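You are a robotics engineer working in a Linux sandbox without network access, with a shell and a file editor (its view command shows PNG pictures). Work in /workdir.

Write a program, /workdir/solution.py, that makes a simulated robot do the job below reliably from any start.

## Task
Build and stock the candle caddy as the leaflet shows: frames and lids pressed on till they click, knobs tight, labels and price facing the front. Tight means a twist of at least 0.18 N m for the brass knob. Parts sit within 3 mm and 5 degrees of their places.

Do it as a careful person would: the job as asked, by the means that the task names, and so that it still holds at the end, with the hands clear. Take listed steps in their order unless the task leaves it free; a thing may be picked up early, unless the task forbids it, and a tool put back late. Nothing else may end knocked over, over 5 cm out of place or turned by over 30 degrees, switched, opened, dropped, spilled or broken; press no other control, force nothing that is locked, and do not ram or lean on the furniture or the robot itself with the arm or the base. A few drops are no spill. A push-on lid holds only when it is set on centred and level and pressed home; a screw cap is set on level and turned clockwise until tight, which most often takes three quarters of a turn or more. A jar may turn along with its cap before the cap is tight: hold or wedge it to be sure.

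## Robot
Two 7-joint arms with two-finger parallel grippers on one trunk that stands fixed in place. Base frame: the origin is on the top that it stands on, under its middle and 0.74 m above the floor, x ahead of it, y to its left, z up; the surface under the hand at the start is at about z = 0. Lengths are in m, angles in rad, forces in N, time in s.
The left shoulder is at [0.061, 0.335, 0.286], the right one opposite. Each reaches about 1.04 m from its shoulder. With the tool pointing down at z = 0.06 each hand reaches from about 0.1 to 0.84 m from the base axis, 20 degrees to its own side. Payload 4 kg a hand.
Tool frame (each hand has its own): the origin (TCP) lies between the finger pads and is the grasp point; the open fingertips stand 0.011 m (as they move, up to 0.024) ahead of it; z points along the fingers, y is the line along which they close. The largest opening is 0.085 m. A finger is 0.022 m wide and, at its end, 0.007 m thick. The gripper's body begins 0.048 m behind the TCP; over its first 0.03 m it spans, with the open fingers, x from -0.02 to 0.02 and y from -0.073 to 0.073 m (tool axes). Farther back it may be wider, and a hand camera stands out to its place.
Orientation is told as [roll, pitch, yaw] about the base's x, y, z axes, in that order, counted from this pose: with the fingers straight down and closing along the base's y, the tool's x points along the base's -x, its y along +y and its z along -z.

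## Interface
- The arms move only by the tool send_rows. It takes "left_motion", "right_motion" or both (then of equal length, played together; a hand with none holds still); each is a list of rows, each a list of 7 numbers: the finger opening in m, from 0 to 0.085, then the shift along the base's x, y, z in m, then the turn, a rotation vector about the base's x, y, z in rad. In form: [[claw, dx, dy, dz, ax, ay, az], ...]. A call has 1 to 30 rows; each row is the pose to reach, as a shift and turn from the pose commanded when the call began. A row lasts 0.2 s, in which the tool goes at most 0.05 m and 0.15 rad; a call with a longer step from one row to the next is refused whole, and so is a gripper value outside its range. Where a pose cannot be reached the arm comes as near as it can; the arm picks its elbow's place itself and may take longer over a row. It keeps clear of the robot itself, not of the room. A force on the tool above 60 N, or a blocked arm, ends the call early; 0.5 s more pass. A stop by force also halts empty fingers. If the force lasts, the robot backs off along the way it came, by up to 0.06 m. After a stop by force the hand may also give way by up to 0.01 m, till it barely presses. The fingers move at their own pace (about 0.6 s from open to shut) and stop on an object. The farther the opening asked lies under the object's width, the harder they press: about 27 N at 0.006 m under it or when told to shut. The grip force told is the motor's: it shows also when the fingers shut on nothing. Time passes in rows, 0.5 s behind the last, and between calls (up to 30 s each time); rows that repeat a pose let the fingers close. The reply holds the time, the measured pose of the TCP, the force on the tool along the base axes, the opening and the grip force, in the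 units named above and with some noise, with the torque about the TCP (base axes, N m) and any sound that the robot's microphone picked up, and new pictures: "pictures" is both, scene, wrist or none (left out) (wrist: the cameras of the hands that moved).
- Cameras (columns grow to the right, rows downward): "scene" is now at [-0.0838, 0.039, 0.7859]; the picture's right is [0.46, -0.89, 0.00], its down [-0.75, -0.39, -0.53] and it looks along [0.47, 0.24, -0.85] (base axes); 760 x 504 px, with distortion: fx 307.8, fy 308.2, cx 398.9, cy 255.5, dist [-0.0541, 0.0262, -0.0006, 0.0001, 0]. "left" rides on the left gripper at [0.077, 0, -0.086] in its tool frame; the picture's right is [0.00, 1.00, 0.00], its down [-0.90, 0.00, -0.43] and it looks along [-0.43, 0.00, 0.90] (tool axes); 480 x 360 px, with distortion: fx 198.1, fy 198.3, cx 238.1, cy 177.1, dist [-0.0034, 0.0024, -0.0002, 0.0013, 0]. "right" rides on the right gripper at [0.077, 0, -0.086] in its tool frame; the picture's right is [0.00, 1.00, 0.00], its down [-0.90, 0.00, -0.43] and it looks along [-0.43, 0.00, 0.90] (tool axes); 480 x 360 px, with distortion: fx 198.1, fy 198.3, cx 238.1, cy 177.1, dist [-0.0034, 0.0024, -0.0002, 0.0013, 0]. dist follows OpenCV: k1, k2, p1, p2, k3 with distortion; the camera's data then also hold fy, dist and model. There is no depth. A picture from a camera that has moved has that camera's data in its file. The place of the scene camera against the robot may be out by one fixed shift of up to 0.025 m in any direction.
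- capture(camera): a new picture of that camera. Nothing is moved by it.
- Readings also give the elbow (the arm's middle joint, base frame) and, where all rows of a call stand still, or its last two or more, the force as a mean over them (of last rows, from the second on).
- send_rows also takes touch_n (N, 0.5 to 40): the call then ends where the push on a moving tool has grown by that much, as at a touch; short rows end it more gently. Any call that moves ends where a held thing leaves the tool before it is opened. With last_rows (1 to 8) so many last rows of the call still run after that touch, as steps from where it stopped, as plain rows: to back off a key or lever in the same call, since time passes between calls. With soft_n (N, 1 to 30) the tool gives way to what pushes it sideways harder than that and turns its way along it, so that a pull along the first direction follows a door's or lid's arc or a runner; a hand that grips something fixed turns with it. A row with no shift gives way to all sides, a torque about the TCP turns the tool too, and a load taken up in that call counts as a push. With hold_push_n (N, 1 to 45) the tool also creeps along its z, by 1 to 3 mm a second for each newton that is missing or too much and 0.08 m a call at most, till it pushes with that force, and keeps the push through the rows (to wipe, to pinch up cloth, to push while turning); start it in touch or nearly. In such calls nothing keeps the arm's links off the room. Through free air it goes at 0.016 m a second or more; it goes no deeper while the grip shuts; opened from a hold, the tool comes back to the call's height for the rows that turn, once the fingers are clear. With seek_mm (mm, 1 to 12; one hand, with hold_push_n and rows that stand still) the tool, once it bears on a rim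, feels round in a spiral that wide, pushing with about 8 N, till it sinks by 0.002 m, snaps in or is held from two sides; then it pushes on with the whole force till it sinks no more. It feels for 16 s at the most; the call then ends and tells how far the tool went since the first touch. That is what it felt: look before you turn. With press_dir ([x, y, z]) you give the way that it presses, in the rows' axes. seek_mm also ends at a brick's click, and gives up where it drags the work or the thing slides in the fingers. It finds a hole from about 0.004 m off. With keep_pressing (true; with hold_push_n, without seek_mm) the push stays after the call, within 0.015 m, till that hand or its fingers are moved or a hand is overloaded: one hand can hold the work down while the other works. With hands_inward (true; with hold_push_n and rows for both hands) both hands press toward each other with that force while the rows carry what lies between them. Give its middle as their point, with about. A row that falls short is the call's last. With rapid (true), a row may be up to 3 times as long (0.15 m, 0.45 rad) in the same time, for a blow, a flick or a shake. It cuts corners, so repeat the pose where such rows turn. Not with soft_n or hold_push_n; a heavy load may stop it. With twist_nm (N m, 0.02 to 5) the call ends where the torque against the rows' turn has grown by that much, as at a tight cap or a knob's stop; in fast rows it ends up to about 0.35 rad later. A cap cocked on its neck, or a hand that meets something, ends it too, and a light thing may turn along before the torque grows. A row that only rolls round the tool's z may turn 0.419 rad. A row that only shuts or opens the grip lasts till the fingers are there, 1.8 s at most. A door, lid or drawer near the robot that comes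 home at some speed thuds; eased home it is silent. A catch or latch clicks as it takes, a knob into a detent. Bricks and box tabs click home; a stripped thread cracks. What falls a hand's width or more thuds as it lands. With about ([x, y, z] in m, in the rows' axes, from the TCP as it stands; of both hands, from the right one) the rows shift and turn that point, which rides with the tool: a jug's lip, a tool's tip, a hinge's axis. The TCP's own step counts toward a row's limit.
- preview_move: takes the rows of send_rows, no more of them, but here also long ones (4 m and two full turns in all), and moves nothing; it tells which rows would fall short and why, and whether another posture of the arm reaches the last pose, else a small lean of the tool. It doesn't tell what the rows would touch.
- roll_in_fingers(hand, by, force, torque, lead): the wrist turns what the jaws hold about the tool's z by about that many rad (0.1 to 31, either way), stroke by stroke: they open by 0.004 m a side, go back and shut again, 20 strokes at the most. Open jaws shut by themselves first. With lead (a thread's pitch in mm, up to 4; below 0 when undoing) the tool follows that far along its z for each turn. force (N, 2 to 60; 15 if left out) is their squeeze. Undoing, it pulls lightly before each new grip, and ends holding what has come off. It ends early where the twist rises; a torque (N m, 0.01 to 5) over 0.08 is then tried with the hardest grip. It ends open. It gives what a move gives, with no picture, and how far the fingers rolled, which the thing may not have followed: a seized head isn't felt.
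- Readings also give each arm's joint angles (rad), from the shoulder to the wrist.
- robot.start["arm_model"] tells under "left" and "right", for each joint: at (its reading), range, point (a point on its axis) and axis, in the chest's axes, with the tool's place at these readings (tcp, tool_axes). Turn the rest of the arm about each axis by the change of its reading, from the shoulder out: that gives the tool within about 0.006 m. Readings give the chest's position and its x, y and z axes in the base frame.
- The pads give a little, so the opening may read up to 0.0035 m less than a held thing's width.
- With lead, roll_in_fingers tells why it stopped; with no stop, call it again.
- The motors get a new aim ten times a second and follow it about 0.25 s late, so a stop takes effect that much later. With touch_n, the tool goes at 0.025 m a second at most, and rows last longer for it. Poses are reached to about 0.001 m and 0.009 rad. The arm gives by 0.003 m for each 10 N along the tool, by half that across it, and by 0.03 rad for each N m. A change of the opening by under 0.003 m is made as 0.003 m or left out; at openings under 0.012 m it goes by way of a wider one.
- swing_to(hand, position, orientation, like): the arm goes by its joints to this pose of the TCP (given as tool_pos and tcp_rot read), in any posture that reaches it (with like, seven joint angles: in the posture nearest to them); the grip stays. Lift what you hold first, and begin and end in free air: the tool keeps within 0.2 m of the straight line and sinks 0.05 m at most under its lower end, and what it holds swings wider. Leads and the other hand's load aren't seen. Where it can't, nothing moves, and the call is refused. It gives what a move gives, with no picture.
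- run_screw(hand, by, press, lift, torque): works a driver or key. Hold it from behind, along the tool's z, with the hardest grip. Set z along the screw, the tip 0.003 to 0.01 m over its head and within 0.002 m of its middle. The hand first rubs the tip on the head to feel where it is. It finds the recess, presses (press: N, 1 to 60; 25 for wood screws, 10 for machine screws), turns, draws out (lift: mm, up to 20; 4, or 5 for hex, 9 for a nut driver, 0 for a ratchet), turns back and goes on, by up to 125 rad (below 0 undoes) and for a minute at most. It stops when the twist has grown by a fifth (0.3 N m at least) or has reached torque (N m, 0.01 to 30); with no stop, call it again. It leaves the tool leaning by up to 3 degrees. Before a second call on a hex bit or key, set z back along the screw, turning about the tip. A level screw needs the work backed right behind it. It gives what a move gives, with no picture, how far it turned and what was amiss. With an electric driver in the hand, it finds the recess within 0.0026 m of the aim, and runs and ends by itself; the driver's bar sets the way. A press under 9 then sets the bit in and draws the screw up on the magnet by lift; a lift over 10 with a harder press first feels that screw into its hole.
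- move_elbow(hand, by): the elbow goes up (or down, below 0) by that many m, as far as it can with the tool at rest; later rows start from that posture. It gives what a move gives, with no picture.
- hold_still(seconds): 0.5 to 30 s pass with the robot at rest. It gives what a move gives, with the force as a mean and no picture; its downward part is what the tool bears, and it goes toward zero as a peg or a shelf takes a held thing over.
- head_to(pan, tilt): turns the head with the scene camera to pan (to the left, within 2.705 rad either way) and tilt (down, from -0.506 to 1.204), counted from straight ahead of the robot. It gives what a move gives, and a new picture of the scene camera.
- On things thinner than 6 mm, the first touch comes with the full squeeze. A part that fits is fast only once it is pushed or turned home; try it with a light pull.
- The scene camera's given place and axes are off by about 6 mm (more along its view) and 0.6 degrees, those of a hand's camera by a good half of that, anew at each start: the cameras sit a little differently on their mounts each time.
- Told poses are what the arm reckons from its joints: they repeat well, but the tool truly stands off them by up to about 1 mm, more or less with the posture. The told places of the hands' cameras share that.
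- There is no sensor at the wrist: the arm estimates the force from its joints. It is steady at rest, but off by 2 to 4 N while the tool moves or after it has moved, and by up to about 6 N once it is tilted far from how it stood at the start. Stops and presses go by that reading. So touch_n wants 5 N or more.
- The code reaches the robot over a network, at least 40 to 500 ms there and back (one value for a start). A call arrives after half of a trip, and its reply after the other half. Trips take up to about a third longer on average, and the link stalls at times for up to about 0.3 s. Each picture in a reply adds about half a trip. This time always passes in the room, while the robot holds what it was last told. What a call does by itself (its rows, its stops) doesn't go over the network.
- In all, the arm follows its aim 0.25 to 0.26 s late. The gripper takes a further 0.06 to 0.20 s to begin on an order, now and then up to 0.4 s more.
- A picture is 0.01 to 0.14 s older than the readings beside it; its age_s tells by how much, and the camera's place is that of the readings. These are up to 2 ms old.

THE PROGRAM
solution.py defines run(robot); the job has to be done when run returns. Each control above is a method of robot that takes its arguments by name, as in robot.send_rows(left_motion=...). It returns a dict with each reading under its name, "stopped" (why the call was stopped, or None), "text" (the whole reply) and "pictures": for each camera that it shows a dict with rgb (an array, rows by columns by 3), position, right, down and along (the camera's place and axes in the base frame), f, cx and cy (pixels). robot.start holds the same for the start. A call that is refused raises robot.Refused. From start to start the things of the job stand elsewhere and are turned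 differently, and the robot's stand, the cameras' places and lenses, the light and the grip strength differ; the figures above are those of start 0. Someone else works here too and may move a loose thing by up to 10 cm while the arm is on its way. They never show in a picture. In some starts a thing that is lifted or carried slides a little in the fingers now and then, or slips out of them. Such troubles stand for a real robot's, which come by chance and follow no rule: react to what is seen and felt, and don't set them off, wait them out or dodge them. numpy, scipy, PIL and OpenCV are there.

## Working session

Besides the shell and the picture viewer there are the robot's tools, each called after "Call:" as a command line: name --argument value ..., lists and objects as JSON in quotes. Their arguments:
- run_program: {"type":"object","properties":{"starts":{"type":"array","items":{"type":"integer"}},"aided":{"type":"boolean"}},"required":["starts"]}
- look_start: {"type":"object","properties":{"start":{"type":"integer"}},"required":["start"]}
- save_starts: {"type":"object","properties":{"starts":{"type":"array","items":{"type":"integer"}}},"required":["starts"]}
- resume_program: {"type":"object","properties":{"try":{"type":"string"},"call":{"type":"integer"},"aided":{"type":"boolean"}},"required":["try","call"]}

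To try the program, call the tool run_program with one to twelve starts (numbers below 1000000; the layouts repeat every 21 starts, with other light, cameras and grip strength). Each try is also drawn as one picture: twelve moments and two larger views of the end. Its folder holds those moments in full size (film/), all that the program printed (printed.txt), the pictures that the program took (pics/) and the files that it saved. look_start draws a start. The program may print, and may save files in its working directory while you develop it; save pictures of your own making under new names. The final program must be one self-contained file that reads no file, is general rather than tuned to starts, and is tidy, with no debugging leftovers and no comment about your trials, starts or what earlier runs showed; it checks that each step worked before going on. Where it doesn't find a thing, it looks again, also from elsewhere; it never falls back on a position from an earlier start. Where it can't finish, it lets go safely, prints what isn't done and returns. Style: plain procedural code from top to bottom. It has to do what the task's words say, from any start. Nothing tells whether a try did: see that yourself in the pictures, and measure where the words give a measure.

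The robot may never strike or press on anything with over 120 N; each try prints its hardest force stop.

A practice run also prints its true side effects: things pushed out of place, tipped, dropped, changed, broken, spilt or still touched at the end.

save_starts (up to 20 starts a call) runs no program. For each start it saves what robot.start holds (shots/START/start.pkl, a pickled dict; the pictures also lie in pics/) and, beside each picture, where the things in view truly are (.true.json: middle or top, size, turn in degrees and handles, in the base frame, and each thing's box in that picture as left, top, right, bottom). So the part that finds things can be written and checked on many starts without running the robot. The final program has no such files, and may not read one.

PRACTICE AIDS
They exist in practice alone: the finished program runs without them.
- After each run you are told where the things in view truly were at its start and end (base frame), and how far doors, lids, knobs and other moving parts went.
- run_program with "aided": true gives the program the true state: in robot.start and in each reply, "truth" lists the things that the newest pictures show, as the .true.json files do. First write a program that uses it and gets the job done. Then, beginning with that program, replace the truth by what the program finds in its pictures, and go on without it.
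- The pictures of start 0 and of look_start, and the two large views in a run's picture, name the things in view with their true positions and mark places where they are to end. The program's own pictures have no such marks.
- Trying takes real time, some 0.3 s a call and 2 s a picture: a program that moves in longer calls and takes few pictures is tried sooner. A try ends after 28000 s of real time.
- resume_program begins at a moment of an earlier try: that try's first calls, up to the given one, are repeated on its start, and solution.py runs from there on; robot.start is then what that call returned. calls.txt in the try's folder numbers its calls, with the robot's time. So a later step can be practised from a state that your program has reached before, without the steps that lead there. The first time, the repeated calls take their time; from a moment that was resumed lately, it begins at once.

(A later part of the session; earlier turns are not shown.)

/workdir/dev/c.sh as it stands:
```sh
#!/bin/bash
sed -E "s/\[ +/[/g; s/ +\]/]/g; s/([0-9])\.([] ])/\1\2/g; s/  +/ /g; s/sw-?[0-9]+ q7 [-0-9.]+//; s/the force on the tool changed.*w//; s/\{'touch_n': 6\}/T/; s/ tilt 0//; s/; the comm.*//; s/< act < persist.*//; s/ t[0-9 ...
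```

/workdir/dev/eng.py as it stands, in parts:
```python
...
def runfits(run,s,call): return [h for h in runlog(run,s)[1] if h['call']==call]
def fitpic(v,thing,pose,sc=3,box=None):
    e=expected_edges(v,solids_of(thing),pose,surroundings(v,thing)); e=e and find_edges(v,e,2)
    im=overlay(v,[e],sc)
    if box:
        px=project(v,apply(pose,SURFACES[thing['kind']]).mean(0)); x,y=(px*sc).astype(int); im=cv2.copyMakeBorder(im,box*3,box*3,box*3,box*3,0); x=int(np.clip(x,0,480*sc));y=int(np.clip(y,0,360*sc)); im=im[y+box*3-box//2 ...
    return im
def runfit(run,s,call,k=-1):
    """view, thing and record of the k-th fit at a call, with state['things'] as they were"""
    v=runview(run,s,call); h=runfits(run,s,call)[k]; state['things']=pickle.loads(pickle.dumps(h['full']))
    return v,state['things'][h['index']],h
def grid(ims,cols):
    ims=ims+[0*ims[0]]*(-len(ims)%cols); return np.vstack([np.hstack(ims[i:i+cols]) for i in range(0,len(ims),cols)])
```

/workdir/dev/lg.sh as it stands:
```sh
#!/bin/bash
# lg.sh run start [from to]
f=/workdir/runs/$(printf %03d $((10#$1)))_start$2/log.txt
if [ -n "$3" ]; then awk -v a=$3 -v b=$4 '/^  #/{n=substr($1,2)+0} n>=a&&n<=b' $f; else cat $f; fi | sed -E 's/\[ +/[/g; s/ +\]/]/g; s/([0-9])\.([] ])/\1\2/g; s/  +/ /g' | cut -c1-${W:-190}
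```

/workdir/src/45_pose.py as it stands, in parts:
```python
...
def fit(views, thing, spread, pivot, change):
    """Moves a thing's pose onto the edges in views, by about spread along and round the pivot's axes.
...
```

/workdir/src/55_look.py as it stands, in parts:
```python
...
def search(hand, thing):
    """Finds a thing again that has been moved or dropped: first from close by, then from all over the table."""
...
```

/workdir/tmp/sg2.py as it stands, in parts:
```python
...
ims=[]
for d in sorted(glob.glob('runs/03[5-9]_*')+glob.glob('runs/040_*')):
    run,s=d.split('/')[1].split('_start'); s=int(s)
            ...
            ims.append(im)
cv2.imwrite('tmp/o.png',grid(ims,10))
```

```bash
cd /workdir; cat > tmp/gv.py <<'EOF'
exec(open('dev/eng.py').read())
import re
def gripviews(kinds,pat=('runs/03[5-9]_*','runs/04*_*'),ctx='grip'):
    for d in sorted(sum((glob.glob(p) for p in pat),[])):
        run,s=d.split('/')[1].split('_start'); s=int(s)
        if not os.path.exists(d+'/views.pkl') or not os.path.exists(d+'/log.txt'): continue
        last='';prev=''
        for l in open(d+'/log.txt'):
            if l.startswith(' - '): last=l.split()[1]
            m=re.match(r'\s+fit@(\d+) ([a-z ]+?) (HELD )?(NONE )?q(\S+) n(\d+) x(\d+).*ERR (\S+) (\S+) (\S+) yaw (\S+)',l)
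            if m and m.group(2) in kinds and last=='fetch' and bool(re.search(r' [lr] 1 ',prev))==(ctx=='grip') and np.hypot(float(m.group(8)),float(m.group(9)))<4:
                try:
                    k=[i for i,h in enumerate(runfits(run,s,int(m.group(1)))) if h['full'][h['index']]['kind']==m.group(2)][-1]
                    v,t,h=runfit(run,s,int(m.group(1)),k)
                except Exception as e: continue
                if h['result'] is not None: yield f'{int(run)}:{s}:{m.group(1)}',v,t,h
            elif l.startswith('  #'): prev=l
EOF
cat > tmp/a.py <<'EOF'
exec(open('tmp/gv.py').read())
ims=[]
for kind in('bar','tier'):
    for i,(name,v,t,h) in enumerate(gripviews([kind],('runs/040_*',))):
        if i>=6: break
        im=fitpic(v,t,h['result'],1); cv2.putText(im,name,(5,15),0,0.5,(0,0,255)); ims.append(im)
cv2.imwrite('tmp/o.png',grid(ims,4))
EOF
python3 tmp/a.py; dev/lg.sh 40 94 690 830 | dev/c.sh | head -120
```

```text
 #690 l swing_to p[266.3 90.1 380.1] F[-2 -1 1] gap42.0  J0.6,-0.3
 #691 l 2 p[266.3 91.3 353.7] F[-2 -1 1] gap42.0  J0.6,-0.3
 #692 l 5 T p[266.5 91.6 280.1] F[-2 -1 0] gap42.0  J0.6,-0.3
 #693 l roll_in_fingers {'by': 16, 'force': 20, 'lead': np.float64(1.0), 'torque': 0.25} p[265.3 91.6 276.8] F[-1 -1 1] gap38.4  J0.3,-0.6
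 TEXT ['fingers rolled: 16.005', 'strokes: 6']
 #694 l 1 p[265.2 91.7 277.2] F[-2 -0 1] gap41.6  J0.3,-0.6
 #695 l 4 p[264.8 91.9 347] F[-2 -0 -0] gap41.6  J0.3,-0.6
 #696 l 21 p[265.6 91.3 353] F[-1 -1 1] gap41.6  J0.4,-0.5
 #697 l 9 p[265.7 91 353.3] F[-2 -1 0] gap41.6  J0.4,-0.5
 #698 l 5 T p[266 90.3 277.7] F[-1 -1 0] gap41.6  J0.4,-0.5
 #699 l roll_in_fingers {'by': 16, 'force': 20, 'lead': np.float64(1.0), 'torque': 0.25} p[266.3 90.8 277.5] F[-2 -1 1] gap38.0  J0.3,-0.6 STOP the tw
 TEXT ['fingers rolled: 1.222', 'strokes: 3']
 #700 l 1 p[266.3 90.7 277.5] F[-2 -1 1] gap42.0  J0.3,-0.6
 #701 l 4 p[265.8 90.9 347.7] F[-1 -1 -0] gap42.0  J0.3,-0.6
 #702 l 14 p[266.1 90.4 353.2] F[-0 -2 1] gap42.0  J0.4,-0.5
 #703 l 5 T p[265.8 90.5 277.5] F[-1 -1 0] gap42.0  J0.4,-0.5
 #704 l roll_in_fingers {'by': 2, 'force': 20, 'lead': np.float64(1.0), 'torque': 0.32} p[266 90.9 277.5] F[-1 0 0] gap37.2  J0.4,-0.5 STOP the twist 
 TEXT ['fingers rolled: 0.035', 'strokes: 2']
 #705 l 1 p[266 90.9 277.5] F[-1 0 0] gap41.2  J0.4,-0.5
 #706 l 4 p[266.1 91.5 347.6] F[-1 -1 0] gap41.2  J0.4,-0.5
== install knob call 706 real 1429 cpu 107
 - look_ahead
 plan knob [0.493 0.576] left e0.04 head 90 lean 0.0 0.1s
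 #707 l 10 p[296 376.4 330] F[-1 0 0] gap41.2  J-0.1,0.1
 #710 l 17 p[321.9 358.8 329.3] F[-0 -1 1] gap41.2  J-0.3,-0.1
 #713 l 21 p[323 380.8 329.7] F[-2 -1 1] gap41.2  J-0.1,0.1
 #714 l 12 p[322.1 392.9 329.7] F[-1 -0 2] gap41.2  J-0.0,0.2
 stud@716 q0.85 n34 moved [-0.9 -0.4 -0] ERR 0.2 -0.4 -0.0 yaw 0.1
 - make_way
 plan knob [0.493 0.576] left e0.30 head -90 lean 0.0 0.2s
 - fetch
 plan knob [0.493 0.576] left e0.30 head -90 lean 0.0 0.2s
 #717 l 13 p[492.8 575.7 97.7] F[-1 -1 1] gap41.2  J-0.3,0.3
 fit@719 stand q1.00 n48 x1 moved [-2.1 -0.8 -0] [0 0 -70] at [475.8 677.8 -0] 
 fit@719 knob q0.94 n47 x1 moved [-0.1 0.1 0] [-0 -0 -0] at [492.8 575.6 0] ERR -0.2 -0.4 0.0 yaw 0.0
 plan knob [0.493 0.576] left e0.32 head -90 lean 0.0 0.2s
 #720 l 5 T p[492 575.3 27.3] F[-1 -0 1] gap41.2  J-0.4,0.2
 #721 l 1 p[492.8 575.2 27.4] F[-1 -1 1] gap25.6  J-0.4,0.2
 fit@723 knob q0.94 n34 x1 moved [-0.3 -0.3 0] [-0 -0 -0] at [492.4 575.7 0] ERR -0.6 -0.3 0.0 yaw 0.0
 #724 l 4 p[492.7 575.1 97.5] F[-1 -1 0] gap25.6  J-0.3,0.3
 - set_down
 #725 l 21 p[420.6 422.3 318.4] F[-1 -1 1] gap25.6  J0.2,0.5
 #726 l 7 p[314 376.3 318] F[-0 -1 -0] gap25.6  J0.4,0.5
 fit@728 knob HELD q0.91 n31 x5 moved [0.1 0.1 -0.9] [0 -1 -0] at [314.6 376.1 291.7] ERR 0.6 0.1 0.7 yaw 0.0
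 #729 l 3 T p[314.2 376.2 293] F[-1 -1 0] gap25.6  J0.4,0.5
 #730 l 1 p[314.1 376.2 292.9] F[-1 -1 0] gap25.6  J0.4,0.5
 #731 l 14 T p[314.2 376.8 283.5] F[-1 -0 1] gap25.6  J0.4,0.5 STOP 
 #732 l roll_in_fingers {'by': 3, 'force': 20, 'lead': np.float64(1.0), 'torque': 0.25} p[313.3 376.3 283] F[-1 -0 1] gap38.4  J0.4,0.5
 TEXT ['fingers rolled: 3.002', 'strokes: 2']
 #733 l 1 p[313.3 376.3 283] F[-1 -0 1] gap41.2  J0.4,0.5
 - let_go
 #734 l 1 p[313.3 376.3 283] F[-1 -0 1] gap41.2  J0.4,0.5
 #735 l 4 p[312.9 376.7 353.3] F[-1 -1 1] gap41.2  J0.4,0.5
 - screw_on
 #736 l 21 p[313.4 376.1 352.6] F[-2 0 1] gap41.2  J0.1,0.2
 #737 l 9 p[313.3 376.3 353.1] F[-1 -1 1] gap41.2  J-0.0,0.1
 #738 l 5 T p[313.2 376.1 282.1] F[-2 0 0] gap41.2  J-0.0,0.1
 #739 l roll_in_fingers {'by': 16, 'force': 20, 'lead': np.float64(1.0), 'torque': 0.25} p[314.3 376.9 279.8] F[-2 1 1] gap26.0  J-0.1,0.1 STOP it has
 TEXT ['fingers rolled: 13.265', 'strokes: 6']
 #740 l 1 p[314.3 376.9 279.7] F[-2 0 1] gap42.0  J-0.1,0.1 HEARD snap
 #741 l 4 p[314.2 377 350] F[-1 -1 0] gap42.0  J-0.1,0.1
 #742 l 7 p[313.3 376.5 352.9] F[-1 -1 2] gap42.0  J-0.2,0.0
 #743 l 5 T p[313.4 376.6 280.3] F[-1 -1 1] gap42.0  J-0.2,0.0
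 #744 l roll_in_fingers {'by': 16, 'force': 20, 'lead': np.float64(1.0), 'torque': 0.25} p[314 376.8 277.9] F[-0 -1 2] gap38.9  J0.1,0.2
 TEXT ['fingers rolled: 16.005', 'strokes: 6']
 #745 l 1 p[314 376.8 277.9] F[-0 -1 2] gap41.6  J0.1,0.2
 #746 l 4 p[314.3 376.7 348.6] F[-2 -1 0] gap41.6  J0.1,0.2
 #747 l 21 p[314 376.5 352.9] F[-2 -0 2] gap41.6  J-0.2,0.0
 #748 l 9 p[314.2 376.7 353] F[-1 -1 1] gap41.6  J-0.3,-0.1
 #749 l 5 T p[313.6 376.6 277.8] F[-2 -0 1] gap41.6  J-0.3,-0.1
 #750 l roll_in_fingers {'by': 16, 'force': 20, 'lead': np.float64(1.0), 'torque': 0.25} p[313.7 377.1 276.6] F[-1 1 2] gap25.6  J-0.1,0.1 STOP it has
 TEXT ['fingers rolled: 5.219', 'strokes: 4']
 #751 l 1 p[313.8 376.9 276.9] F[-1 -1 2] gap42.0  J-0.1,0.1
 #752 l 4 p[313 376.8 347] F[-1 -1 1] gap42.0  J-0.1,0.1
 #753 l 14 p[313.5 376.6 353.3] F[-2 -0 1] gap42.0  J-0.3,-0.1
 #754 l 5 T p[313.6 375.8 277.9] F[-1 -1 0] gap42.0  J-0.3,-0.1
 #755 l roll_in_fingers {'by': 16, 'force': 20, 'lead': np.float64(1.0), 'torque': 0.25} p[313 375.6 277.4] F[-1 0 1] gap25.2  J-0.3,-0.1 STOP it has 
 TEXT ['fingers rolled: 0.017', 'strokes: 2']
 #756 l 1 p[313.1 375.5 277.4] F[-1 0 1] gap42.0  J-0.3,-0.1
 #757 l 4 p[312.3 375.7 347.4] F[-1 -1 1] gap42.0  J-0.3,-0.1
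 #758 l 2 p[313.2 376.2 352.8] F[-1 -0 0] gap42.0  J-0.3,-0.1
 #759 l 5 T p[313.7 376.2 277.4] F[-1 0 1] gap42.0  J-0.3,-0.1
 #760 l roll_in_fingers {'by': 16, 'force': 20, 'lead': np.float64(1.0), 'torque': 0.25} p[313.3 375.8 277.6] F[-2 -1 3] gap25.2  J-0.3,-0.1 STOP it h
 TEXT ['fingers rolled: 0.017', 'strokes: 1']
 #761 l 1 p[313.3 376 277.5] F[-1 0 1] gap42.0  J-0.3,-0.1 HEARD pop
 #762 l 4 p[312.7 375.9 348.3] F[-0 -1 1] gap42.0  J-0.3,-0.1
 #763 l 2 p[313.5 377.4 352.7] F[-1 -1 1] gap42.0  J-0.3,-0.1
 #764 l 5 T p[313 377.5 276.6] F[-1 0 1] gap42.0  J-0.3,-0.1
 #765 l roll_in_fingers {'by': 16, 'force': 20, 'lead': np.float64(1.0), 'torque': 0.25} p[313.4 377.9 276.5] F[0 -1 1] gap25.2  J-0.3,-0.1 STOP it ha
 TEXT ['fingers rolled: 0.017', 'strokes: 2']
 #766 l 1 p[313.4 378 276.5] F[-0 -2 1] gap42.0  J-0.3,-0.1
 #767 l 4 p[313.2 377.5 346.8] F[-2 -1 1] gap42.0  J-0.3,-0.0
 #768 l 2 p[313 376.2 352.7] F[-1 -2 1] gap42.0  J-0.3,-0.1
 #769 l 5 T p[312.7 376.2 277.4] F[-0 -1 0] gap42.0  J-0.2,-0.1
 #770 l roll_in_fingers {'by': 16, 'force': 20, 'lead': np.float64(1.0), 'torque': 0.25} p[313.1 376.1 277.7] F[-1 -3 1] gap25.2  J-0.2,-0.1 STOP it h
 TEXT ['fingers rolled: 0.017', 'strokes: 1']
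 #771 l 1 p[312.9 376.5 277.4] F[-1 -2 0] gap42.0  J-0.3,-0.1 HEARD pop
 #772 l 4 p[312.9 376.6 347.6] F[-1 -1 1] gap42.0  J-0.2,-0.1
 #773 l 2 p[313.2 376.5 352.9] F[-1 -1 0] gap42.0  J-0.3,-0.1
 #774 l 5 T p[313.3 376.5 277] F[-2 -2 0] gap42.0  J-0.2,-0.1
 #775 l roll_in_fingers {'by': 16, 'force': 20, 'lead': np.float64(1.0), 'torque': 0.25} p[313.5 376.4 277.1] F[-1 -2 -0] gap25.6  J-0.2,-0.1 STOP it 
 TEXT ['fingers rolled: 0.017', 'strokes: 1']
 #776 l 1 p[313.1 376.4 277] F[-1 -1 -0] gap42.0  J-0.2,-0.1
 #777 l 4 p[313.4 376.5 347.1] F[-2 -1 1] gap42.0  J-0.2,-0.0
 #778 l 2 p[313.5 376.4 352.7] F[-1 -1 1] gap42.0  J-0.2,-0.1
 #779 l 5 T p[313.5 376.2 276.8] F[0 -1 1] gap42.0  J-0.2,-0.1
 #780 l roll_in_fingers {'by': 16, 'force': 20, 'lead': np.float64(1.0), 'torque': 0.25} p[313.3 376.2 277.3] F[0 -1 1] gap25.2  J-0.2,-0.1 STOP it ha
 TEXT ['fingers rolled: 0.017', 'strokes: 1']
 #781 l 1 p[313 376.2 277.2] F[1 -1 0] gap42.0  J-0.2,-0.1
 #782 l 4 p[312.6 376.3 347.4] F[-1 -2 1] gap42.0  J-0.2,-0.0
 #783 l 2 p[313.8 376.6 353.1] F[-0 -2 1] gap42.0  J-0.2,-0.0
 #784 l 5 T p[313.3 376.4 277.7] F[-2 -1 2] gap42.0  J-0.2,-0.1
 #785 l roll_in_fingers {'by': 16, 'force': 20, 'lead': np.float64(1.0), 'torque': 0.25} p[313.1 376.3 277.2] F[-2 -1 0] gap25.2  J-0.2,-0.0 STOP it h
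 TEXT ['fingers rolled: 0.017', 'strokes: 1']
 #786 l 1 p[313.1 376.3 277] F[-2 -1 0] gap42.0  J-0.2,-0.0
 #787 l 4 p[312.7 376.6 347.4] F[-1 -0 -0] gap42.0  J-0.2,-0.0
!!! MISHAP ('the knob does not come tight',) call 787 screw_on < install 
 - screw_on
 #788 l 2 p[313.1 376.7 353.7] F[-1 -1 0] gap42.0  J-0.2,-0.0
 #789 l 5 T p[313.4 376.4 277.4] F[-1 -2 1] gap42.0  J-0.2,-0.0
```

View /workdir/tmp/o.png

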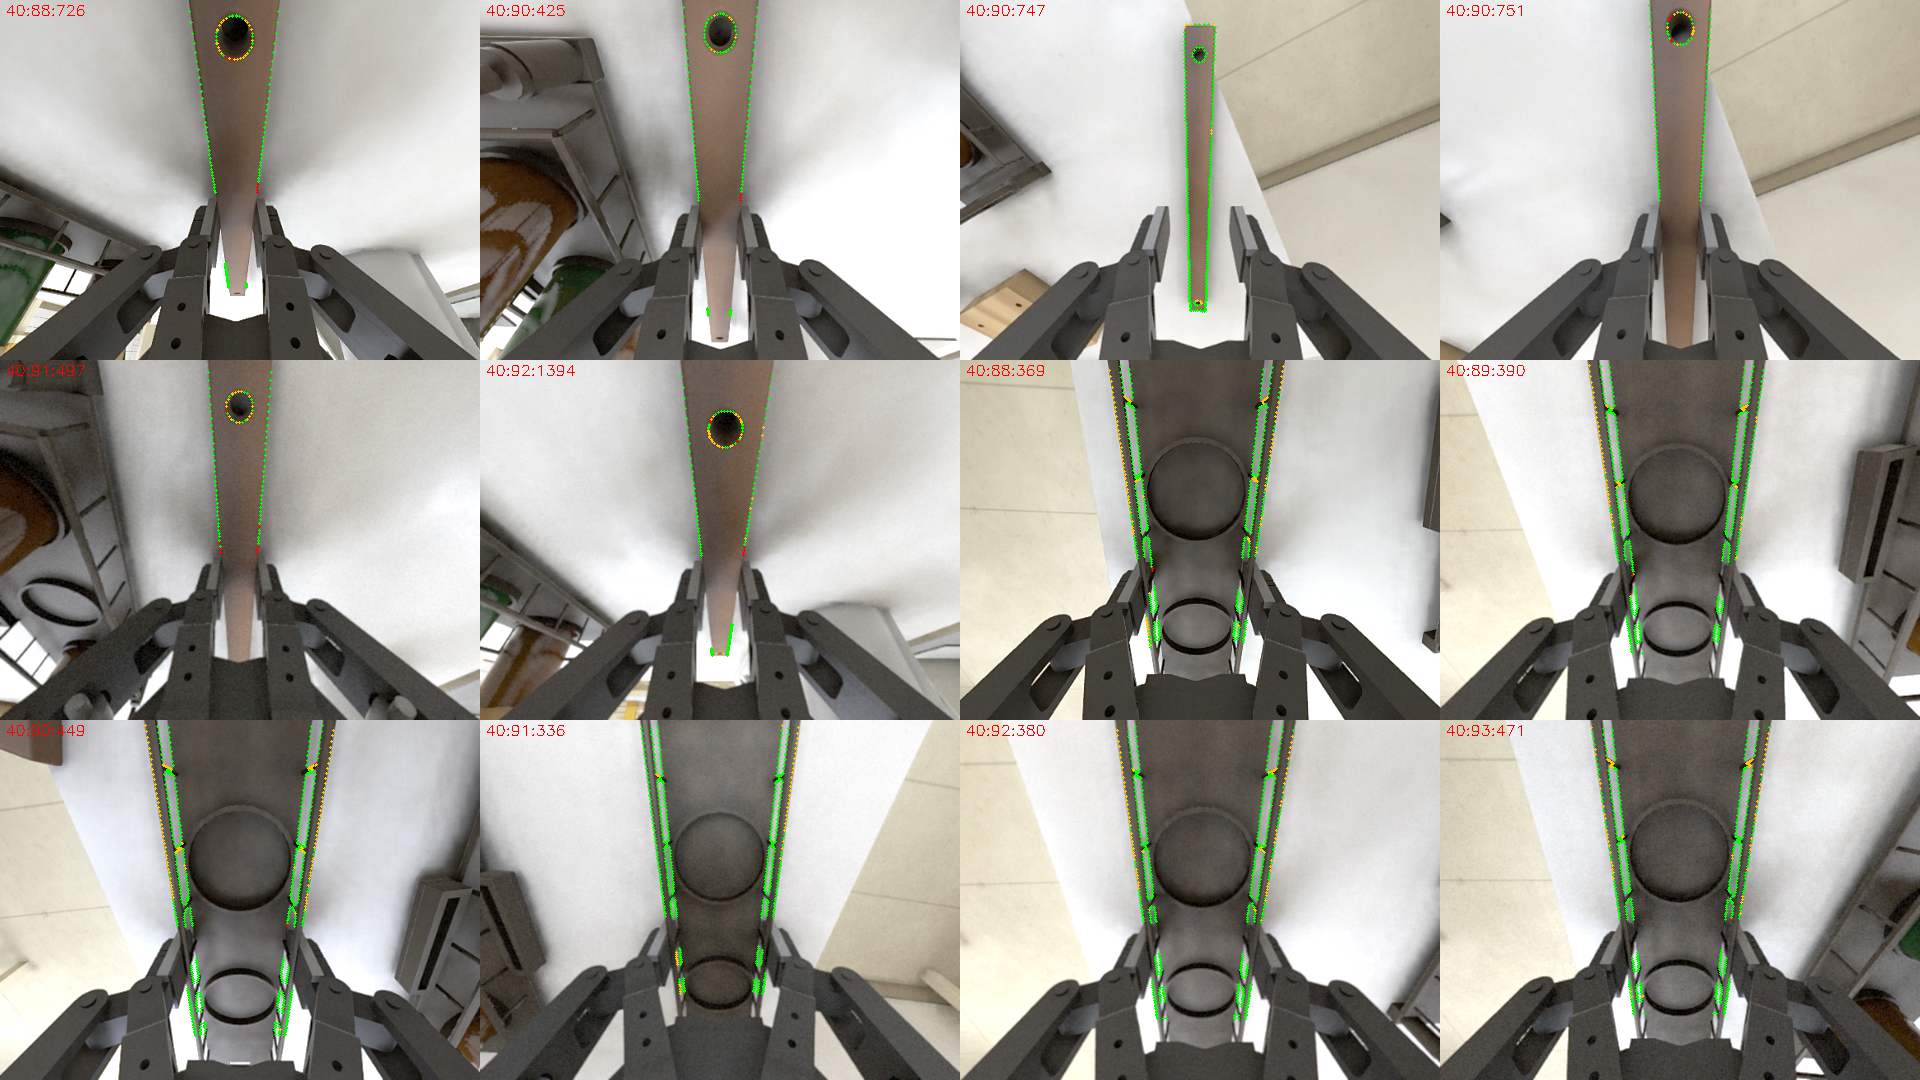

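```bash
cd /workdir; grep -n "STOP it has\|HEARD" runs/040_start94/log.txt | sed -E 's/p\[.*(STOP|HEARD)/\1/' | cut -c1-170 | head -40; dev/lg.sh 40 94 530 556 | dev/c.sh | grep "^ #"; grep -l "STOP it has" runs/0*/log.txt; grep -l "HEARD pop" runs/0*/log.txt
```

```text
301:  #241 t412 l 10 {'hold_push_n': 24} HEARD snap
330:  #255 t433 l 1  HEARD thud
369:  #292 t499 l 10 {'hold_push_n': 24} HEARD snap
409:  #316 t539 l 10 {'hold_push_n': 24} HEARD snap
438:  #335 t569 l 10 {'hold_push_n': 24} HEARD snap
492:  #384 t645 l 10 {'hold_push_n': 24} HEARD snap
632:  #486 t808 l 10 {'hold_push_n': 24} HEARD snap
673:  #516 t851 l 10 {'hold_push_n': 24} HEARD snap
853:  #681 t1221 l roll_in_fingers {'by': 16, 'force': 20, 'lead': np.float64(1.0), 'torque': 0.25} HEARD pop
855:  #682 t1222 l 1  HEARD snap
859:  #686 t1239 l roll_in_fingers {'by': 16, 'force': 20, 'lead': np.float64(1.0), 'torque': 0.25} HEARD pop
921:  #739 t1500 l roll_in_fingers {'by': 16, 'force': 20, 'lead': np.float64(1.0), 'torque': 0.25} HEARD pop
923:  #740 t1501 l 1  HEARD snap
934:  #750 t1612 l roll_in_fingers {'by': 16, 'force': 20, 'lead': np.float64(1.0), 'torque': 0.25} HEARD pop
940:  #755 t1631 l roll_in_fingers {'by': 16, 'force': 20, 'lead': np.float64(1.0), 'torque': 0.25} STOP it has come off its thread and is still held
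946:  #760 t1642 l roll_in_fingers {'by': 16, 'force': 20, 'lead': np.float64(1.0), 'torque': 0.25} HEARD snap
948:  #761 t1643 l 1  HEARD pop
952:  #765 t1659 l roll_in_fingers {'by': 16, 'force': 20, 'lead': np.float64(1.0), 'torque': 0.25} STOP it has come off its thread and is still held
958:  #770 t1669 l roll_in_fingers {'by': 16, 'force': 20, 'lead': np.float64(1.0), 'torque': 0.25} HEARD snap
960:  #771 t1670 l 1  HEARD pop
964:  #775 t1680 l roll_in_fingers {'by': 16, 'force': 20, 'lead': np.float64(1.0), 'torque': 0.25} STOP it has come off its thread and is still held
970:  #780 t1691 l roll_in_fingers {'by': 16, 'force': 20, 'lead': np.float64(1.0), 'torque': 0.25} STOP it has come off its thread and is still held
976:  #785 t1701 l roll_in_fingers {'by': 16, 'force': 20, 'lead': np.float64(1.0), 'torque': 0.25} STOP it has come off its thread and is still held
984:  #790 t1712 l roll_in_fingers {'by': 16, 'force': 20, 'lead': np.float64(1.0), 'torque': 0.25} STOP it has come off its thread and is still held
990:  #795 t1722 l roll_in_fingers {'by': 16, 'force': 20, 'lead': np.float64(1.0), 'torque': 0.25} STOP it has come off its thread and is still held
996:  #800 t1739 l roll_in_fingers {'by': 16, 'force': 20, 'lead': np.float64(1.0), 'torque': 0.25} STOP it has come off its thread and is still held
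1002:  #805 t1750 l roll_in_fingers {'by': 16, 'force': 20, 'lead': np.float64(1.0), 'torque': 0.25} STOP it has come off its thread and is still held
1008:  #810 t1760 l roll_in_fingers {'by': 16, 'force': 20, 'lead': np.float64(1.0), 'torque': 0.25} STOP it has come off its thread and is still held
1014:  #815 t1777 l roll_in_fingers {'by': 16, 'force': 20, 'lead': np.float64(1.0), 'torque': 0.25} STOP it has come off its thread and is still held
1020:  #820 t1787 l roll_in_fingers {'by': 16, 'force': 20, 'lead': np.float64(1.0), 'torque': 0.25} HEARD snap
1022:  #821 t1788 l 1  HEARD pop
1026:  #825 t1798 l roll_in_fingers {'by': 16, 'force': 20, 'lead': np.float64(1.0), 'torque': 0.25} STOP it has come off its thread and is still held
1032:  #830 t1808 l roll_in_fingers {'by': 16, 'force': 20, 'lead': np.float64(1.0), 'torque': 0.25} STOP it has come off its thread and is still held
1038:  #835 t1825 l roll_in_fingers {'by': 16, 'force': 20, 'lead': np.float64(1.0), 'torque': 0.25} STOP it has come off its thread and is still held
1046:  #840 t1835 l roll_in_fingers {'by': 16, 'force': 20, 'lead': np.float64(1.0), 'torque': 0.25} HEARD snap
1048:  #841 t1836 l 1  HEARD pop
1052:  #845 t1846 l roll_in_fingers {'by': 16, 'force': 20, 'lead': np.float64(1.0), 'torque': 0.25} HEARD snap
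1054:  #846 t1846 l 1  HEARD pop
1058:  #850 t1856 l roll_in_fingers {'by': 16, 'force': 20, 'lead': np.float64(1.0), 'torque': 0.25} HEARD snap
1060:  #851 t1857 l 1  HEARD pop
 #531 l 5 p[165.5 259.8 107.5] F[-0 -3 0] gap22.1  J0.8,-0.5
 #532 l 11 p[275.7 139.1 321] F[-0 -3 -1] gap22.1  J0.7,-0.5
 #535 l 3 T p[275.5 139.7 293.2] F[0 -4 0] gap22.1  J0.7,-0.5
 #536 l 1 p[274.5 139.6 294] F[1 -4 0] gap22.1  J0.7,-0.5
 #537 l 15 T p[274.3 138.6 274.7] F[-0 -3 2] gap22.1  J0.7,-0.5 STOP 
 #538 l 3 p[274.9 139.3 321.5] F[-0 -3 -1] gap22.1  J0.7,-0.5
 #542 l 1 p[275.4 140.7 321.2] F[-0 -3 -1] gap22.1  J0.7,-0.5
 #546 l 11 p[164.2 260.9 87.3] F[0 -2 0] gap22.1  J0.8,-0.4
 #550 l 2 p[165.5 260.7 127] F[-0 -2 -0] gap22.1  J0.7,-0.5
 #551 l 1 p[165 260.3 126.6] F[-0 -2 0] gap22.1  J0.7,-0.5
 #552 l 21 T p[165.6 260.8 64.9] F[-1 -3 0] gap22.1  J0.8,-0.4
 #553 l 14 T p[165.5 260.6 26.4] F[1 -3 1] gap22.1  J0.9,-0.3 STOP 
 #554 l 1 p[165.4 260.7 26.3] F[1 -2 1] gap38.4  J0.9,-0.3
 #555 l 4 p[165 260.6 106.2] F[-0 -3 0] gap38.4  J0.8,-0.5
 #556 l 18 p[171.4 380 314.3] F[-1 0 0] gap38.4  J0.8,0.8
runs/025_start4/log.txt
runs/025_start5/log.txt
runs/027_start15/log.txt
runs/027_start17/log.txt
runs/027_start18/log.txt
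runs/027_start8/log.txt
runs/027_start9/log.txt
runs/030_start17/log.txt
runs/031_start22/log.txt
runs/031_start27/log.txt
runs/031_start28/log.txt
runs/031_start31/log.txt
runs/031_start33/log.txt
runs/031_start37/log.txt
runs/035_start44/log.txt
runs/035_start47/log.txt
runs/035_start51/log.txt
runs/035_start52/log.txt
runs/035_start56/log.txt
runs/036_start43/log.txt
runs/036_start45/log.txt
runs/036_start46/log.txt
runs/036_start47/log.txt
runs/036_start48/log.txt
runs/036_start56/log.txt
runs/036_start58/log.txt
runs/039_start76/log.txt
runs/039_start77/log.txt
runs/039_start78/log.txt
runs/039_start79/log.txt
runs/039_start82/log.txt
runs/039_start84/log.txt
runs/039_start85/log.txt
runs/040_start91/log.txt
runs/040_start92/log.txt
runs/040_start93/log.txt
runs/040_start94/log.txt
runs/040_start96/log.txt
runs/040_start97/log.txt
runs/040_start98/log.txt
runs/040_start99/log.txt
runs/021_start0/log.txt
runs/025_start2/log.txt
runs/025_start4/log.txt
runs/025_start5/log.txt
runs/027_start12/log.txt
runs/027_start15/log.txt
runs/027_start17/log.txt
runs/027_start18/log.txt
runs/027_start8/log.txt
runs/027_start9/log.txt
runs/030_start17/log.txt
runs/031_start22/log.txt
runs/031_start27/log.txt
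runs/031_start28/log.txt
runs/031_start31/log.txt
runs/031_start33/log.txt
runs/031_start37/log.txt
runs/033_start27/log.txt
runs/035_start44/log.txt
runs/035_start46/log.txt
runs/035_start47/log.txt
runs/035_start51/log.txt
runs/035_start52/log.txt
runs/035_start56/log.txt
runs/035_start57/log.txt
runs/036_start42/log.txt
runs/036_start43/log.txt
runs/036_start45/log.txt
runs/036_start46/log.txt
runs/036_start47/log.txt
runs/036_start48/log.txt
runs/036_start56/log.txt
runs/036_start58/log.txt
runs/039_start76/log.txt
runs/039_start77/log.txt
runs/039_start78/log.txt
runs/039_start79/log.txt
runs/039_start82/log.txt
runs/039_start84/log.txt
runs/039_start85/log.txt
runs/040_start91/log.txt
runs/040_start92/log.txt
runs/040_start93/log.txt
runs/040_start94/log.txt
runs/040_start96/log.txt
runs/040_start97/log.txt
runs/040_start98/log.txt
runs/040_start99/log.txt
```

```bash
cd /workdir; cat src/30_arms.py
```

```text
# ---------------------------------------------------------------- moving the arms

HANDS = ("left", "right")
MIRROR = {"left": 1, "right": -1}
SHOULDER = {hand: np.array([0.06, MIRROR[hand] * 0.33, 0.286]) for hand in HANDS}
TRUNK = surface_points([disc(x, y, (0, 0.36), 0.05, "unknown") for x, y, _ in SHOULDER.values()]
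                       + [disc(-0.03, 0, (0, 0.7), 0.06, "unknown")], 0.015)
UPPER_ARM, FOREARM, WRIST_TO_TOOL = 0.42, 0.314, 0.31
OPEN = 0.085
CLEAR_HEIGHT = 0.38                    # a hand this high passes over everything on the table
WALL = -0.37                           # hands and elbows stay to the left of this
TOUCH = 6
ROWS = 21                              # in one call


def call(control, **arguments):
    """Uses one of the robot's controls and keeps its readings."""
    try:
        reply = getattr(state["robot"], control)(**arguments)
    except state["robot"].Refused as refusal:
        raise Mishap(f"{control} was refused: {refusal}") from None
    state["readings"].update(reply)
    state["heard"] += str(reply.get("heard", ""))
    load = state["load"]
    if load:
        put(load["thing"], tool(load["hand"]) @ load["held"])
    return reply


def put(thing, pose):
    """Notes a thing's new pose; what stands in or on it goes along."""
    for other in state["things"]:
        if other["support"] is thing:
            put(other, pose @ inverse(thing["pose"]) @ other["pose"])
    thing["pose"] = pose


def other_hand(hand):
    return HANDS[hand == "left"]


def reading(hand, name):
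    return np.array(state["readings"][hand + "_" + name], float)


def tool(hand):
    return frame(reading(hand, "tool_pos"), Rotation.from_euler("xyz", reading(hand, "tcp_rot")).as_matrix() @ DOWN)


def pointing(at, heading, lean=0.0):
    """A tool pose with the camera on the side of heading; the hand leans to that side by lean."""
    return frame(at, turn(z=heading + PI) @ turn(y=-lean) @ DOWN)


def heading_of(pose):
    return np.arctan2(pose[1, 0], pose[0, 0])


def wrist_of(hand, pose):
    """Where the wrist is at a tool pose, counted from the shoulder."""
    return pose[:3, 3] - WRIST_TO_TOOL * pose[:3, 2] - SHOULDER[hand]


def barred(hand, pose):
    """Whether a pose is too near the wall, the trunk or the other arm, or lies where the hand has been held up."""
    points = apply(pose, [(0, 0, -0.08), (0, 0, -WRIST_TO_TOOL), (0.07, 0, -0.1)])
    room = np.linalg.norm((points - SHOULDER[other_hand(hand)])[:, :2], axis=1)
    return pose[0, 3] < 0.04 or points[:, 1].min() < WALL or (room < (0.135, 0.135, 0.11)).any() or any(
        hand == which and distance(pose, stop) < 0.03 and np.linalg.norm(turn_between(pose, stop)) < 0.15
        for which, stop in state["stops"])


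def posture(hand, pose):
    """The joint angles for a tool pose with the elbow up, or None if that is out of easy reach."""
    wrist = wrist_of(hand, pose)
    reach = np.linalg.norm(wrist)
    if not 0.255 < reach < 0.712 or barred(hand, pose):
        return None
    bearing = np.arctan2(wrist[1], wrist[0])
    elbow = np.arccos((reach ** 2 - UPPER_ARM ** 2 - FOREARM ** 2) / (2 * UPPER_ARM * FOREARM))
    slope = np.arccos(wrist[2] / reach) + np.arccos((reach ** 2 + FOREARM ** 2 - UPPER_ARM ** 2) / (2 * reach * FOREARM))
    local = (turn(z=bearing) @ turn(y=slope)).T @ pose[:3, :3]
    twist, bend = np.arctan2(local[1, 2], local[0, 2]), np.arccos(local[2, 2])
    roll = np.arctan2(-local[2, 1], local[2, 0])
    if not (0.25 < bend < 1.95 and abs(roll) < 2.85 and abs(twist) < PI / 2):
        return None
    bent = turn(z=bearing) @ turn(y=slope - elbow) @ (0, 0, UPPER_ARM)
    if SHOULDER[hand][1] + bent[1] < WALL:
        return None
    if wrist[2] < 0.1:
        links = [rod((0, 0, 0), bent, 0.095, "unknown"), rod(bent, wrist, 0.085, "unknown")]
        if gaps_to(links, state["tall"] - SHOULDER[hand]).min(initial=1) < 0:
            return None
    return np.array([-MIRROR[hand] * bearing, slope - elbow, 0, elbow, MIRROR[hand] * twist, bend, MIRROR[hand] * roll])


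def cramped(hand):
    """Whether an arm has wound itself so far out of its easy posture that a joint would soon be at its end."""
    easy = posture(hand, tool(hand))
    return easy is None or (np.abs(reading(hand, "joint angles") - easy)[[0, 2, 6]] > (1.7, 2, 1)).any()


def play(hand, poses, **options):
    """Sends the tool through poses, one row each. Returns why it stopped, if it did, and by how far it fell short."""
    aim = state["aim"][hand]
    rows = [[float(v) for v in (state["gap"][hand], *(pose[:3, 3] - aim[:3, 3]), *turn_between(aim, pose))]
            for pose in poses]
    stopped = call("send_rows", **{hand + "_motion": rows}, **options)["stopped"]
    now = tool(hand)
    state["aim"][hand] = now if stopped or difference(now, poses[-1]) > 0.0015 else poses[-1]
    return stopped, difference(now, poses[-1])


def back_out(hand, poses):
    """Takes a hand that has been held up among some poses a little way back through them, and bars that place."""
    reached = int(np.argmin([difference(tool(hand), pose) for pose in poses]))
    if not cramped(hand):
        state["stops"].append((hand, poses[min(reached + 1, len(poses) - 1)]))
    way = poses[max(0, reached - 5):max(1, reached)][::-1]
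    play(hand, (line(tool(hand), way[0]) + way[1:])[:ROWS])


def follow(hand, poses, gap=None, slack=0.02, **options):
    """Moves the tool through poses. Returns whether a touch ended the move."""
    state["gap"][hand], start = state["gap"][hand] if gap is None else gap, state["aim"][hand]
    for first in range(0, len(poses), ROWS):
        stopped, miss = play(hand, poses[first:first + ROWS], **options)
        if state["load"] and not holding():
            raise Mishap(f"the {state['load']['thing']['kind']} has slipped out")
        if stopped and "touch_n" in options and "blocked" not in stopped:
            return True
        if (stopped or miss > slack) and "hold_push_n" not in options:
            back_out(hand, [start] + poses[:first + ROWS])
            raise Mishap(stopped or f"the {hand} hand fell short")
    return False


def load_of(hand):
    return state["load"] if state["load"] and state["load"]["hand"] == hand else None


def holding():
    load = state["load"]
    return bool(load) and reading(load["hand"], "finger_gap") > load["width"] - 0.004


def line(start, goal, step=0.04):
    """Poses on the straight way from start to goal."""
    rotation = turn_between(start, goal)
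    count = int(max(distance(start, goal) / step, np.linalg.norm(rotation) / 0.13)) + 1
    return [frame(start[:3, 3] + share * (goal[:3, 3] - start[:3, 3]), turn(*(share * rotation)) @ start[:3, :3])
            for share in np.arange(1, count + 1) / count]


def glide(hand, goal, step=0.04, **options):
    return follow(hand, line(state["aim"][hand], goal, step), **options)


def settle(hand, goal, within, point=(0, 0, 0)):
    """Trims what the arm misses goal by, as it shows at a point that rides with the tool."""
    for _ in range(3):
        miss, twist = apply(goal, point) - apply(tool(hand), point), turn_between(tool(hand), goal)
        twist *= np.linalg.norm(twist) > 0.007
        if np.linalg.norm(miss[:2]) < within and not twist.any():
            break
        aim = state["aim"][hand]
        axes = turn(*(0.8 * twist)) @ aim[:3, :3]
        glide(hand, frame(apply(aim, point) + 0.8 * miss - axes @ point, axes))


def lower(hand, goal, **options):
    """Goes level to above goal and then down to it."""
    aim = state["aim"][hand]
    over = above(goal, max(0, aim[2, 3] - goal[2, 3]))
    return follow(hand, line(aim, over) + line(over, goal, 0.02), **options)


def rise(hand, by):
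    glide(hand, above(state["aim"][hand], by), 0.02)


def set_gap(hand, gap):
    """Opens or shuts the fingers; returns the opening that they come to."""
    follow(hand, [state["aim"][hand]], gap)
    return float(reading(hand, "finger_gap"))


def polar(hand, pose):
    """Radius, bearing and height of a tool pose round its shoulder, and its roll, pitch and yaw."""
    x, y, _ = pose[:3, 3] - SHOULDER[hand]
    angles = Rotation.from_matrix(pose[:3, :3] @ DOWN).as_euler("xyz")
    joints = posture(hand, pose)
    roll = (reading(hand, "joint angles") if joints is None else joints)[6] * MIRROR[hand]
    middle = np.arctan2(y, x) - PI - roll
    return np.array([np.hypot(x, y), np.arctan2(y, x), pose[2, 3], *angles[:2], middle + wrap(angles[2] - middle)])


def pose_at(hand, corner):
    radius, bearing, height, *angles = corner
    at = SHOULDER[hand][:2] + radius * np.array([np.cos(bearing), np.sin(bearing)])
    return frame((*at, height), Rotation.from_euler("xyz", angles).as_matrix() @ DOWN)


def arc(hand, corners):
    """Poses along a path given by polar corners."""
    poses = []
    for a, b in zip(corners, corners[1:]):
        length = np.linalg.norm((b - a)[:3] * (1, max(a[0], b[0]), 1))
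        count = int(np.ceil(max(length / 0.04, np.linalg.norm((b - a)[3:]) / 0.12) - 0.01))
        poses += [pose_at(hand, corner) for corner in np.linspace(a, b, count + 1)[1:]]
    return poses


def rests_on(thing, other):
    """Whether a thing is the other, or stands in or on it."""
    return thing is not None and (thing is other or rests_on(thing["support"], other))


def obstacles(but=None):
    """Points on the fixtures and on all things but one and what that carries."""
    return np.vstack([state["fixtures"]] + [apply(thing["pose"], SURFACES[thing["kind"]])
                                            for thing in state["things"] if not rests_on(thing, but)])


def corners_of(solids):
    return np.vstack([apply(solid["pose"], CORNERS * solid["half"]) for solid in solids])


def over_table(solids, pose):
    return apply(pose, corners_of(solids))[:, 2].min()


def clearance(solids, pose, points):
    """The room between points and solids that ride on a tool at pose."""
    local, corners = apply(inverse(pose), points), corners_of(solids)
    close = np.all((local > corners.min(0) - 0.05) & (local < corners.max(0) + 0.05), axis=1)
    return gaps_to(solids, local[close]).min(initial=0.05)


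def moving_solids(hand, load):
    """A hand and what it holds, in the tool's frame."""
    if not load:
        return hand_solids(state["gap"][hand])
    box = BOUNDS[load["thing"]["kind"]]
    return hand_solids(load["width"]) + [dict(box, pose=load["held"] @ box["pose"])]


def detours(a, b):
    """Corners between two polar ones: first plain ways up, round and down, then ways picked at random."""
    lowest = max(a[2], b[2])
    for margin in (0.03, 0.015):
        for height in np.arange(lowest, 0.56, 0.03):
            for most, least in ((1, 0), (0.52, 0.28), (0.42, 0.36), (0.3, 0.2)):
                yield margin, [np.r_[np.clip(end[0], least, most), end[1], height, end[3:]] for end in (a, b)]
    chance = np.random.default_rng(0)
    for _ in range(600):
        up, down = (end + chance.uniform(-1, 1, 6) * (0.08, 0.1, 0, 0, 0, 0) * chance.integers(2)
                    + (0, 0, chance.uniform(0, 0.25), 0, 0, 0) for end in (a, b))
        via = a + (b - a) * chance.uniform(size=6)
        via[[0, 2]] = chance.uniform(0.25, 0.62), lowest + chance.uniform(0, 0.2)
        yield 0.015, [up, via, down]


def route(hand, start, goal, load=None):
    """A clear way from start to goal for a hand and its load, or None."""
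    solids, points = moving_solids(hand, load), obstacles(load and load["thing"])
    a, b = polar(hand, start), polar(hand, goal)

    def room_at(pose):
        return min(clearance(solids, pose, points), over_table(solids, pose))

    rooms = [room_at(start), room_at(goal)]
    for margin, corners in detours(a, b):
        poses = arc(hand, [a, *corners, b])
        joints = [posture(hand, pose) for pose in poses[2:]]
        if any(angles is None for angles in joints) or np.abs(np.diff(joints, axis=0)).max(initial=0) > 1:
            continue
        if all(room_at(pose) > min([margin] + [
                room - 0.002 + 0.15 * apart(pose, end) for room, end in zip(rooms, (start, goal))]) for pose in poses):
            return poses or [goal]
    return None


def swing(hand, goal):
    """Lifts a hand clear and takes it by its joints to a high pose, with the elbow up."""
    aim = state["aim"][hand]
    if aim[2, 3] < CLEAR_HEIGHT - 0.01:
        now = polar(hand, aim)
        clear = pose_at(hand, np.r_[np.clip(now[0], 0.25, 0.45), now[1], CLEAR_HEIGHT, now[3:]])
        straight_up = line(aim, above(aim, CLEAR_HEIGHT - aim[2, 3]))
        follow(hand, route(hand, aim, clear, load_of(hand)) or straight_up, slack=np.inf)
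    stopped = call("swing_to", hand=hand, position=goal[:3, 3].tolist(), like=posture(hand, goal).tolist(),
                   orientation=Rotation.from_matrix(goal[:3, :3] @ DOWN).as_euler("xyz").tolist())["stopped"]
    state["aim"][hand] = tool(hand)
    if stopped:
        raise Mishap(stopped)


def park(hand):
    """Raises an arm out of the other's way."""
    if hand not in state["parked"]:
        bearing = 0.0 if hand == "right" else 1.0
        at = SHOULDER[hand][:2] + 0.36 * np.array([np.cos(bearing), np.sin(bearing)])
        swing(hand, pointing((*at, 0.66), bearing, -0.6))
        state["parked"].add(hand)


def mind_elbow(hand):
    """Raises an elbow that has drifted aside; the farther the arm is stretched, the sooner."""
    wrist = wrist_of(hand, tool(hand))
    aside = (reading(hand, "elbow") - SHOULDER[hand]) @ unit(np.cross(wrist, (0, 0, 1)))
    if abs(aside) > np.interp(np.linalg.norm(wrist), (0.55, 0.7), (0.14, 0.07)):
        call("move_elbow", hand=hand, by=0.2)


def set_out(hand, goal):
    """Returns a clear way to goal; the hand is swung above it first if it is parked, cramped or boxed in."""
    afresh = hand in state["parked"] or (cramped(hand) and not state["load"])
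    poses = None if afresh else route(hand, state["aim"][hand], goal, state["load"])
    if poses is None and (cramped(hand) or not state["load"]):
        end = polar(hand, goal)
        high = pose_at(hand, np.r_[np.clip(end[0], 0.3, 0.42), end[1], max(end[2], CLEAR_HEIGHT), 0, 0, end[5]])
        state["parked"].discard(hand)
        swing(hand, pointing(high[:3, 3], end[1]) if posture(hand, high) is None else high)
        poses = route(hand, state["aim"][hand], goal, state["load"])
    if poses is None:
        raise Mishap(f"the {hand} hand has no clear way")
    return poses


def travel(hand, goal, gap=None):
    """Takes a hand to goal, clear of everything, while the other is parked."""
    park(other_hand(hand))
    state["gap"][hand] = state["gap"][hand] if gap is None else gap
    poses, may_restart = set_out(hand, goal), not state["load"]
    while poses:
        stretched = any(np.linalg.norm(wrist_of(hand, pose)) > 0.62 for pose in poses[:ROWS])
        count = 7 if stretched else ROWS
        follow(hand, poses[:count])
        mind_elbow(hand)
        poses = poses[count:]
        if may_restart and cramped(hand):
            poses, may_restart = set_out(hand, goal), False
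```

```bash
cd /workdir; for d in runs/03[5-9]_* runs/040_*; do [ -f $d/log.txt ] && echo "$d $(awk '/== install knob/{k=1; printf " |"} /== install (sign|lid|bar|frame|tier|green|brown)/{k=0} k&&/roll_in/{printf " R"; if(/come off/) printf "(off)"; if(/the twist/) printf "(tw)"} k&&/HEARD/{sub(/.*HEARD /,""); printf "<%s>",$0}' $d/log.txt | cut -c1-210)"; done | grep "|"
```

```text
runs/035_start40  | R R R R(tw) R(tw) | R R R R(tw) R(tw)
runs/035_start42  | R R R R(tw) R(tw) | R R R R(tw) R(tw)
runs/035_start44  | R R(off)<pop><snap> R R(tw) R(tw) | R R(off)<pop><snap> R R(tw) R(tw)
runs/035_start45  | R R R R(tw) R(tw) | R R R R(tw) R(tw)
runs/035_start46  | R R R R(tw) R(tw) | R R R R(tw) R(tw)
runs/035_start47  | R R R(off)<pop> R(off) R(tw) R(off)<pop><snap> R(off)<pop> R R(tw) R |
runs/035_start51  | R R R R(tw) R(tw) | R R R(off)<pop><snap> R(off)<pop><snap> R(tw) R(tw)
runs/035_start52  | R R R R(tw) R(tw) |<thud> R(off)<pop><snap> R R R(tw) R(tw)
runs/035_start56  | R(off)<pop><snap> R R R(tw) R(tw) | R R R R(tw) R
runs/035_start57  | R R R R(tw) R(tw) |<pop> R<snap> R R R(tw) R(tw)
runs/036_start42  |<pop> R<snap> R R R(tw) R(tw) | R R R R(tw) R(tw)
runs/036_start43  | R R(off)<pop><snap> R R(tw) R(tw) |<pop> R<snap> R(off)<pop><snap> R R(tw) R(tw)
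runs/036_start45  | R R R(off)<pop><snap> R(tw) R(tw) | R R R R(tw) R(tw)
runs/036_start46  | R R R R(tw) R(tw) |<pop> R<snap> R(off)<pop><snap> R(off)<pop><snap> R R(tw) R(tw)
runs/036_start47  | R R(off)<pop><snap> R R(tw) R(tw) | R R R R(tw) R(tw)
runs/036_start48  | R(off)<pop><snap> R R R(tw) R(tw) | R R(off)<pop><snap> R R(tw) R(tw)
runs/036_start56  | R(off)<pop><snap> R R R(tw) R(tw) | R R R R(tw) R(tw)
runs/036_start58  |<pop> R<snap> R R(off)<pop><snap> R(tw) R(tw) | R R R R(tw) R(tw)
runs/039_start69  | R R R R(tw) R(tw) | R R R R(tw) R(tw)
runs/039_start76  | R(off)<pop><snap> R R R(tw) R(tw) | R R R R(tw) R
runs/039_start77  |<pop> R<snap> R(off)<pop><snap> R<pop> R(tw)<snap> R(tw)<pop> | R R R R(off)<snap, pop><snap> R(tw) R(tw)
runs/039_start78  | R R(off)<pop><snap> R R(tw) R(tw) | R R R R(tw) R(tw)
runs/039_start79  | R R R R(tw) R | R R(off)<pop><snap> R R(tw) R(tw)
runs/039_start80  | R R R R(tw) R(tw) | R R R R(tw) R(tw)
runs/039_start81  | R R R R(tw) R(tw) | R R R R(tw) R
runs/039_start82  |<thud> | R(off)<pop> R R R(tw) R(tw)
runs/039_start84  | R R(off)<pop><snap> R R(tw) R(tw) | R R R R(tw) R(tw)
runs/039_start85  |<thud> R R R R(tw) R(tw) |<pop, pop><snap><pop> R<snap> R R R(off) R(tw) R(tw)
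runs/039_start86  | R R R R(tw) R(tw) | R R R R(tw) R(tw)
runs/039_start87  | R R R R(tw) R(tw) | R R R R(tw) R(tw)
runs/040_start88  | R R R R(tw) R(tw) | R R R R(tw) R(tw)
runs/040_start90  | R R R R(tw) R(tw) | R R R R(tw) R(tw)
runs/040_start91  | R R R R(tw) R(tw) |<thud> R(off)<pop><snap> R R R(tw) R(tw)
runs/040_start92  | R(off)<pop><snap> R R R(tw) R(tw) | R R R R(tw) R(tw)
runs/040_start93  | R R(off)<pop><snap> R R R(tw) R | R R R R(tw) R(tw)
runs/040_start94  | R R(off)<pop><snap> R(off)<pop> R R(tw) R(tw) | R R(off)<pop><snap> R R(off)<pop> R(off) R(off)<snap><pop> R(off) R(off)<snap><pop> R(off) R(off) R(off) R(off) R(off) R(off) R(off) R(off) R(off) R(off)<snap>
runs/040_start96  |<pop> R<snap> R R R(tw) R(tw) | R R(off)<pop><snap> R R(tw) R(tw)
runs/040_start97  |<pop> R<snap> R(off)<pop><snap> R(off)<pop> R(off) R(off) R(tw)<snap> R(tw) |<pop> R<snap> R(off)<pop><snap> R R(tw) R(tw)
runs/040_start98  | R(off)<pop><snap> R(off)<pop><snap> R R(tw) R(tw) | R R R R(tw) R(tw)
runs/040_start99  | R R R R(tw) R(tw) | R(off)<pop><snap> R R R(tw) R(tw)
```

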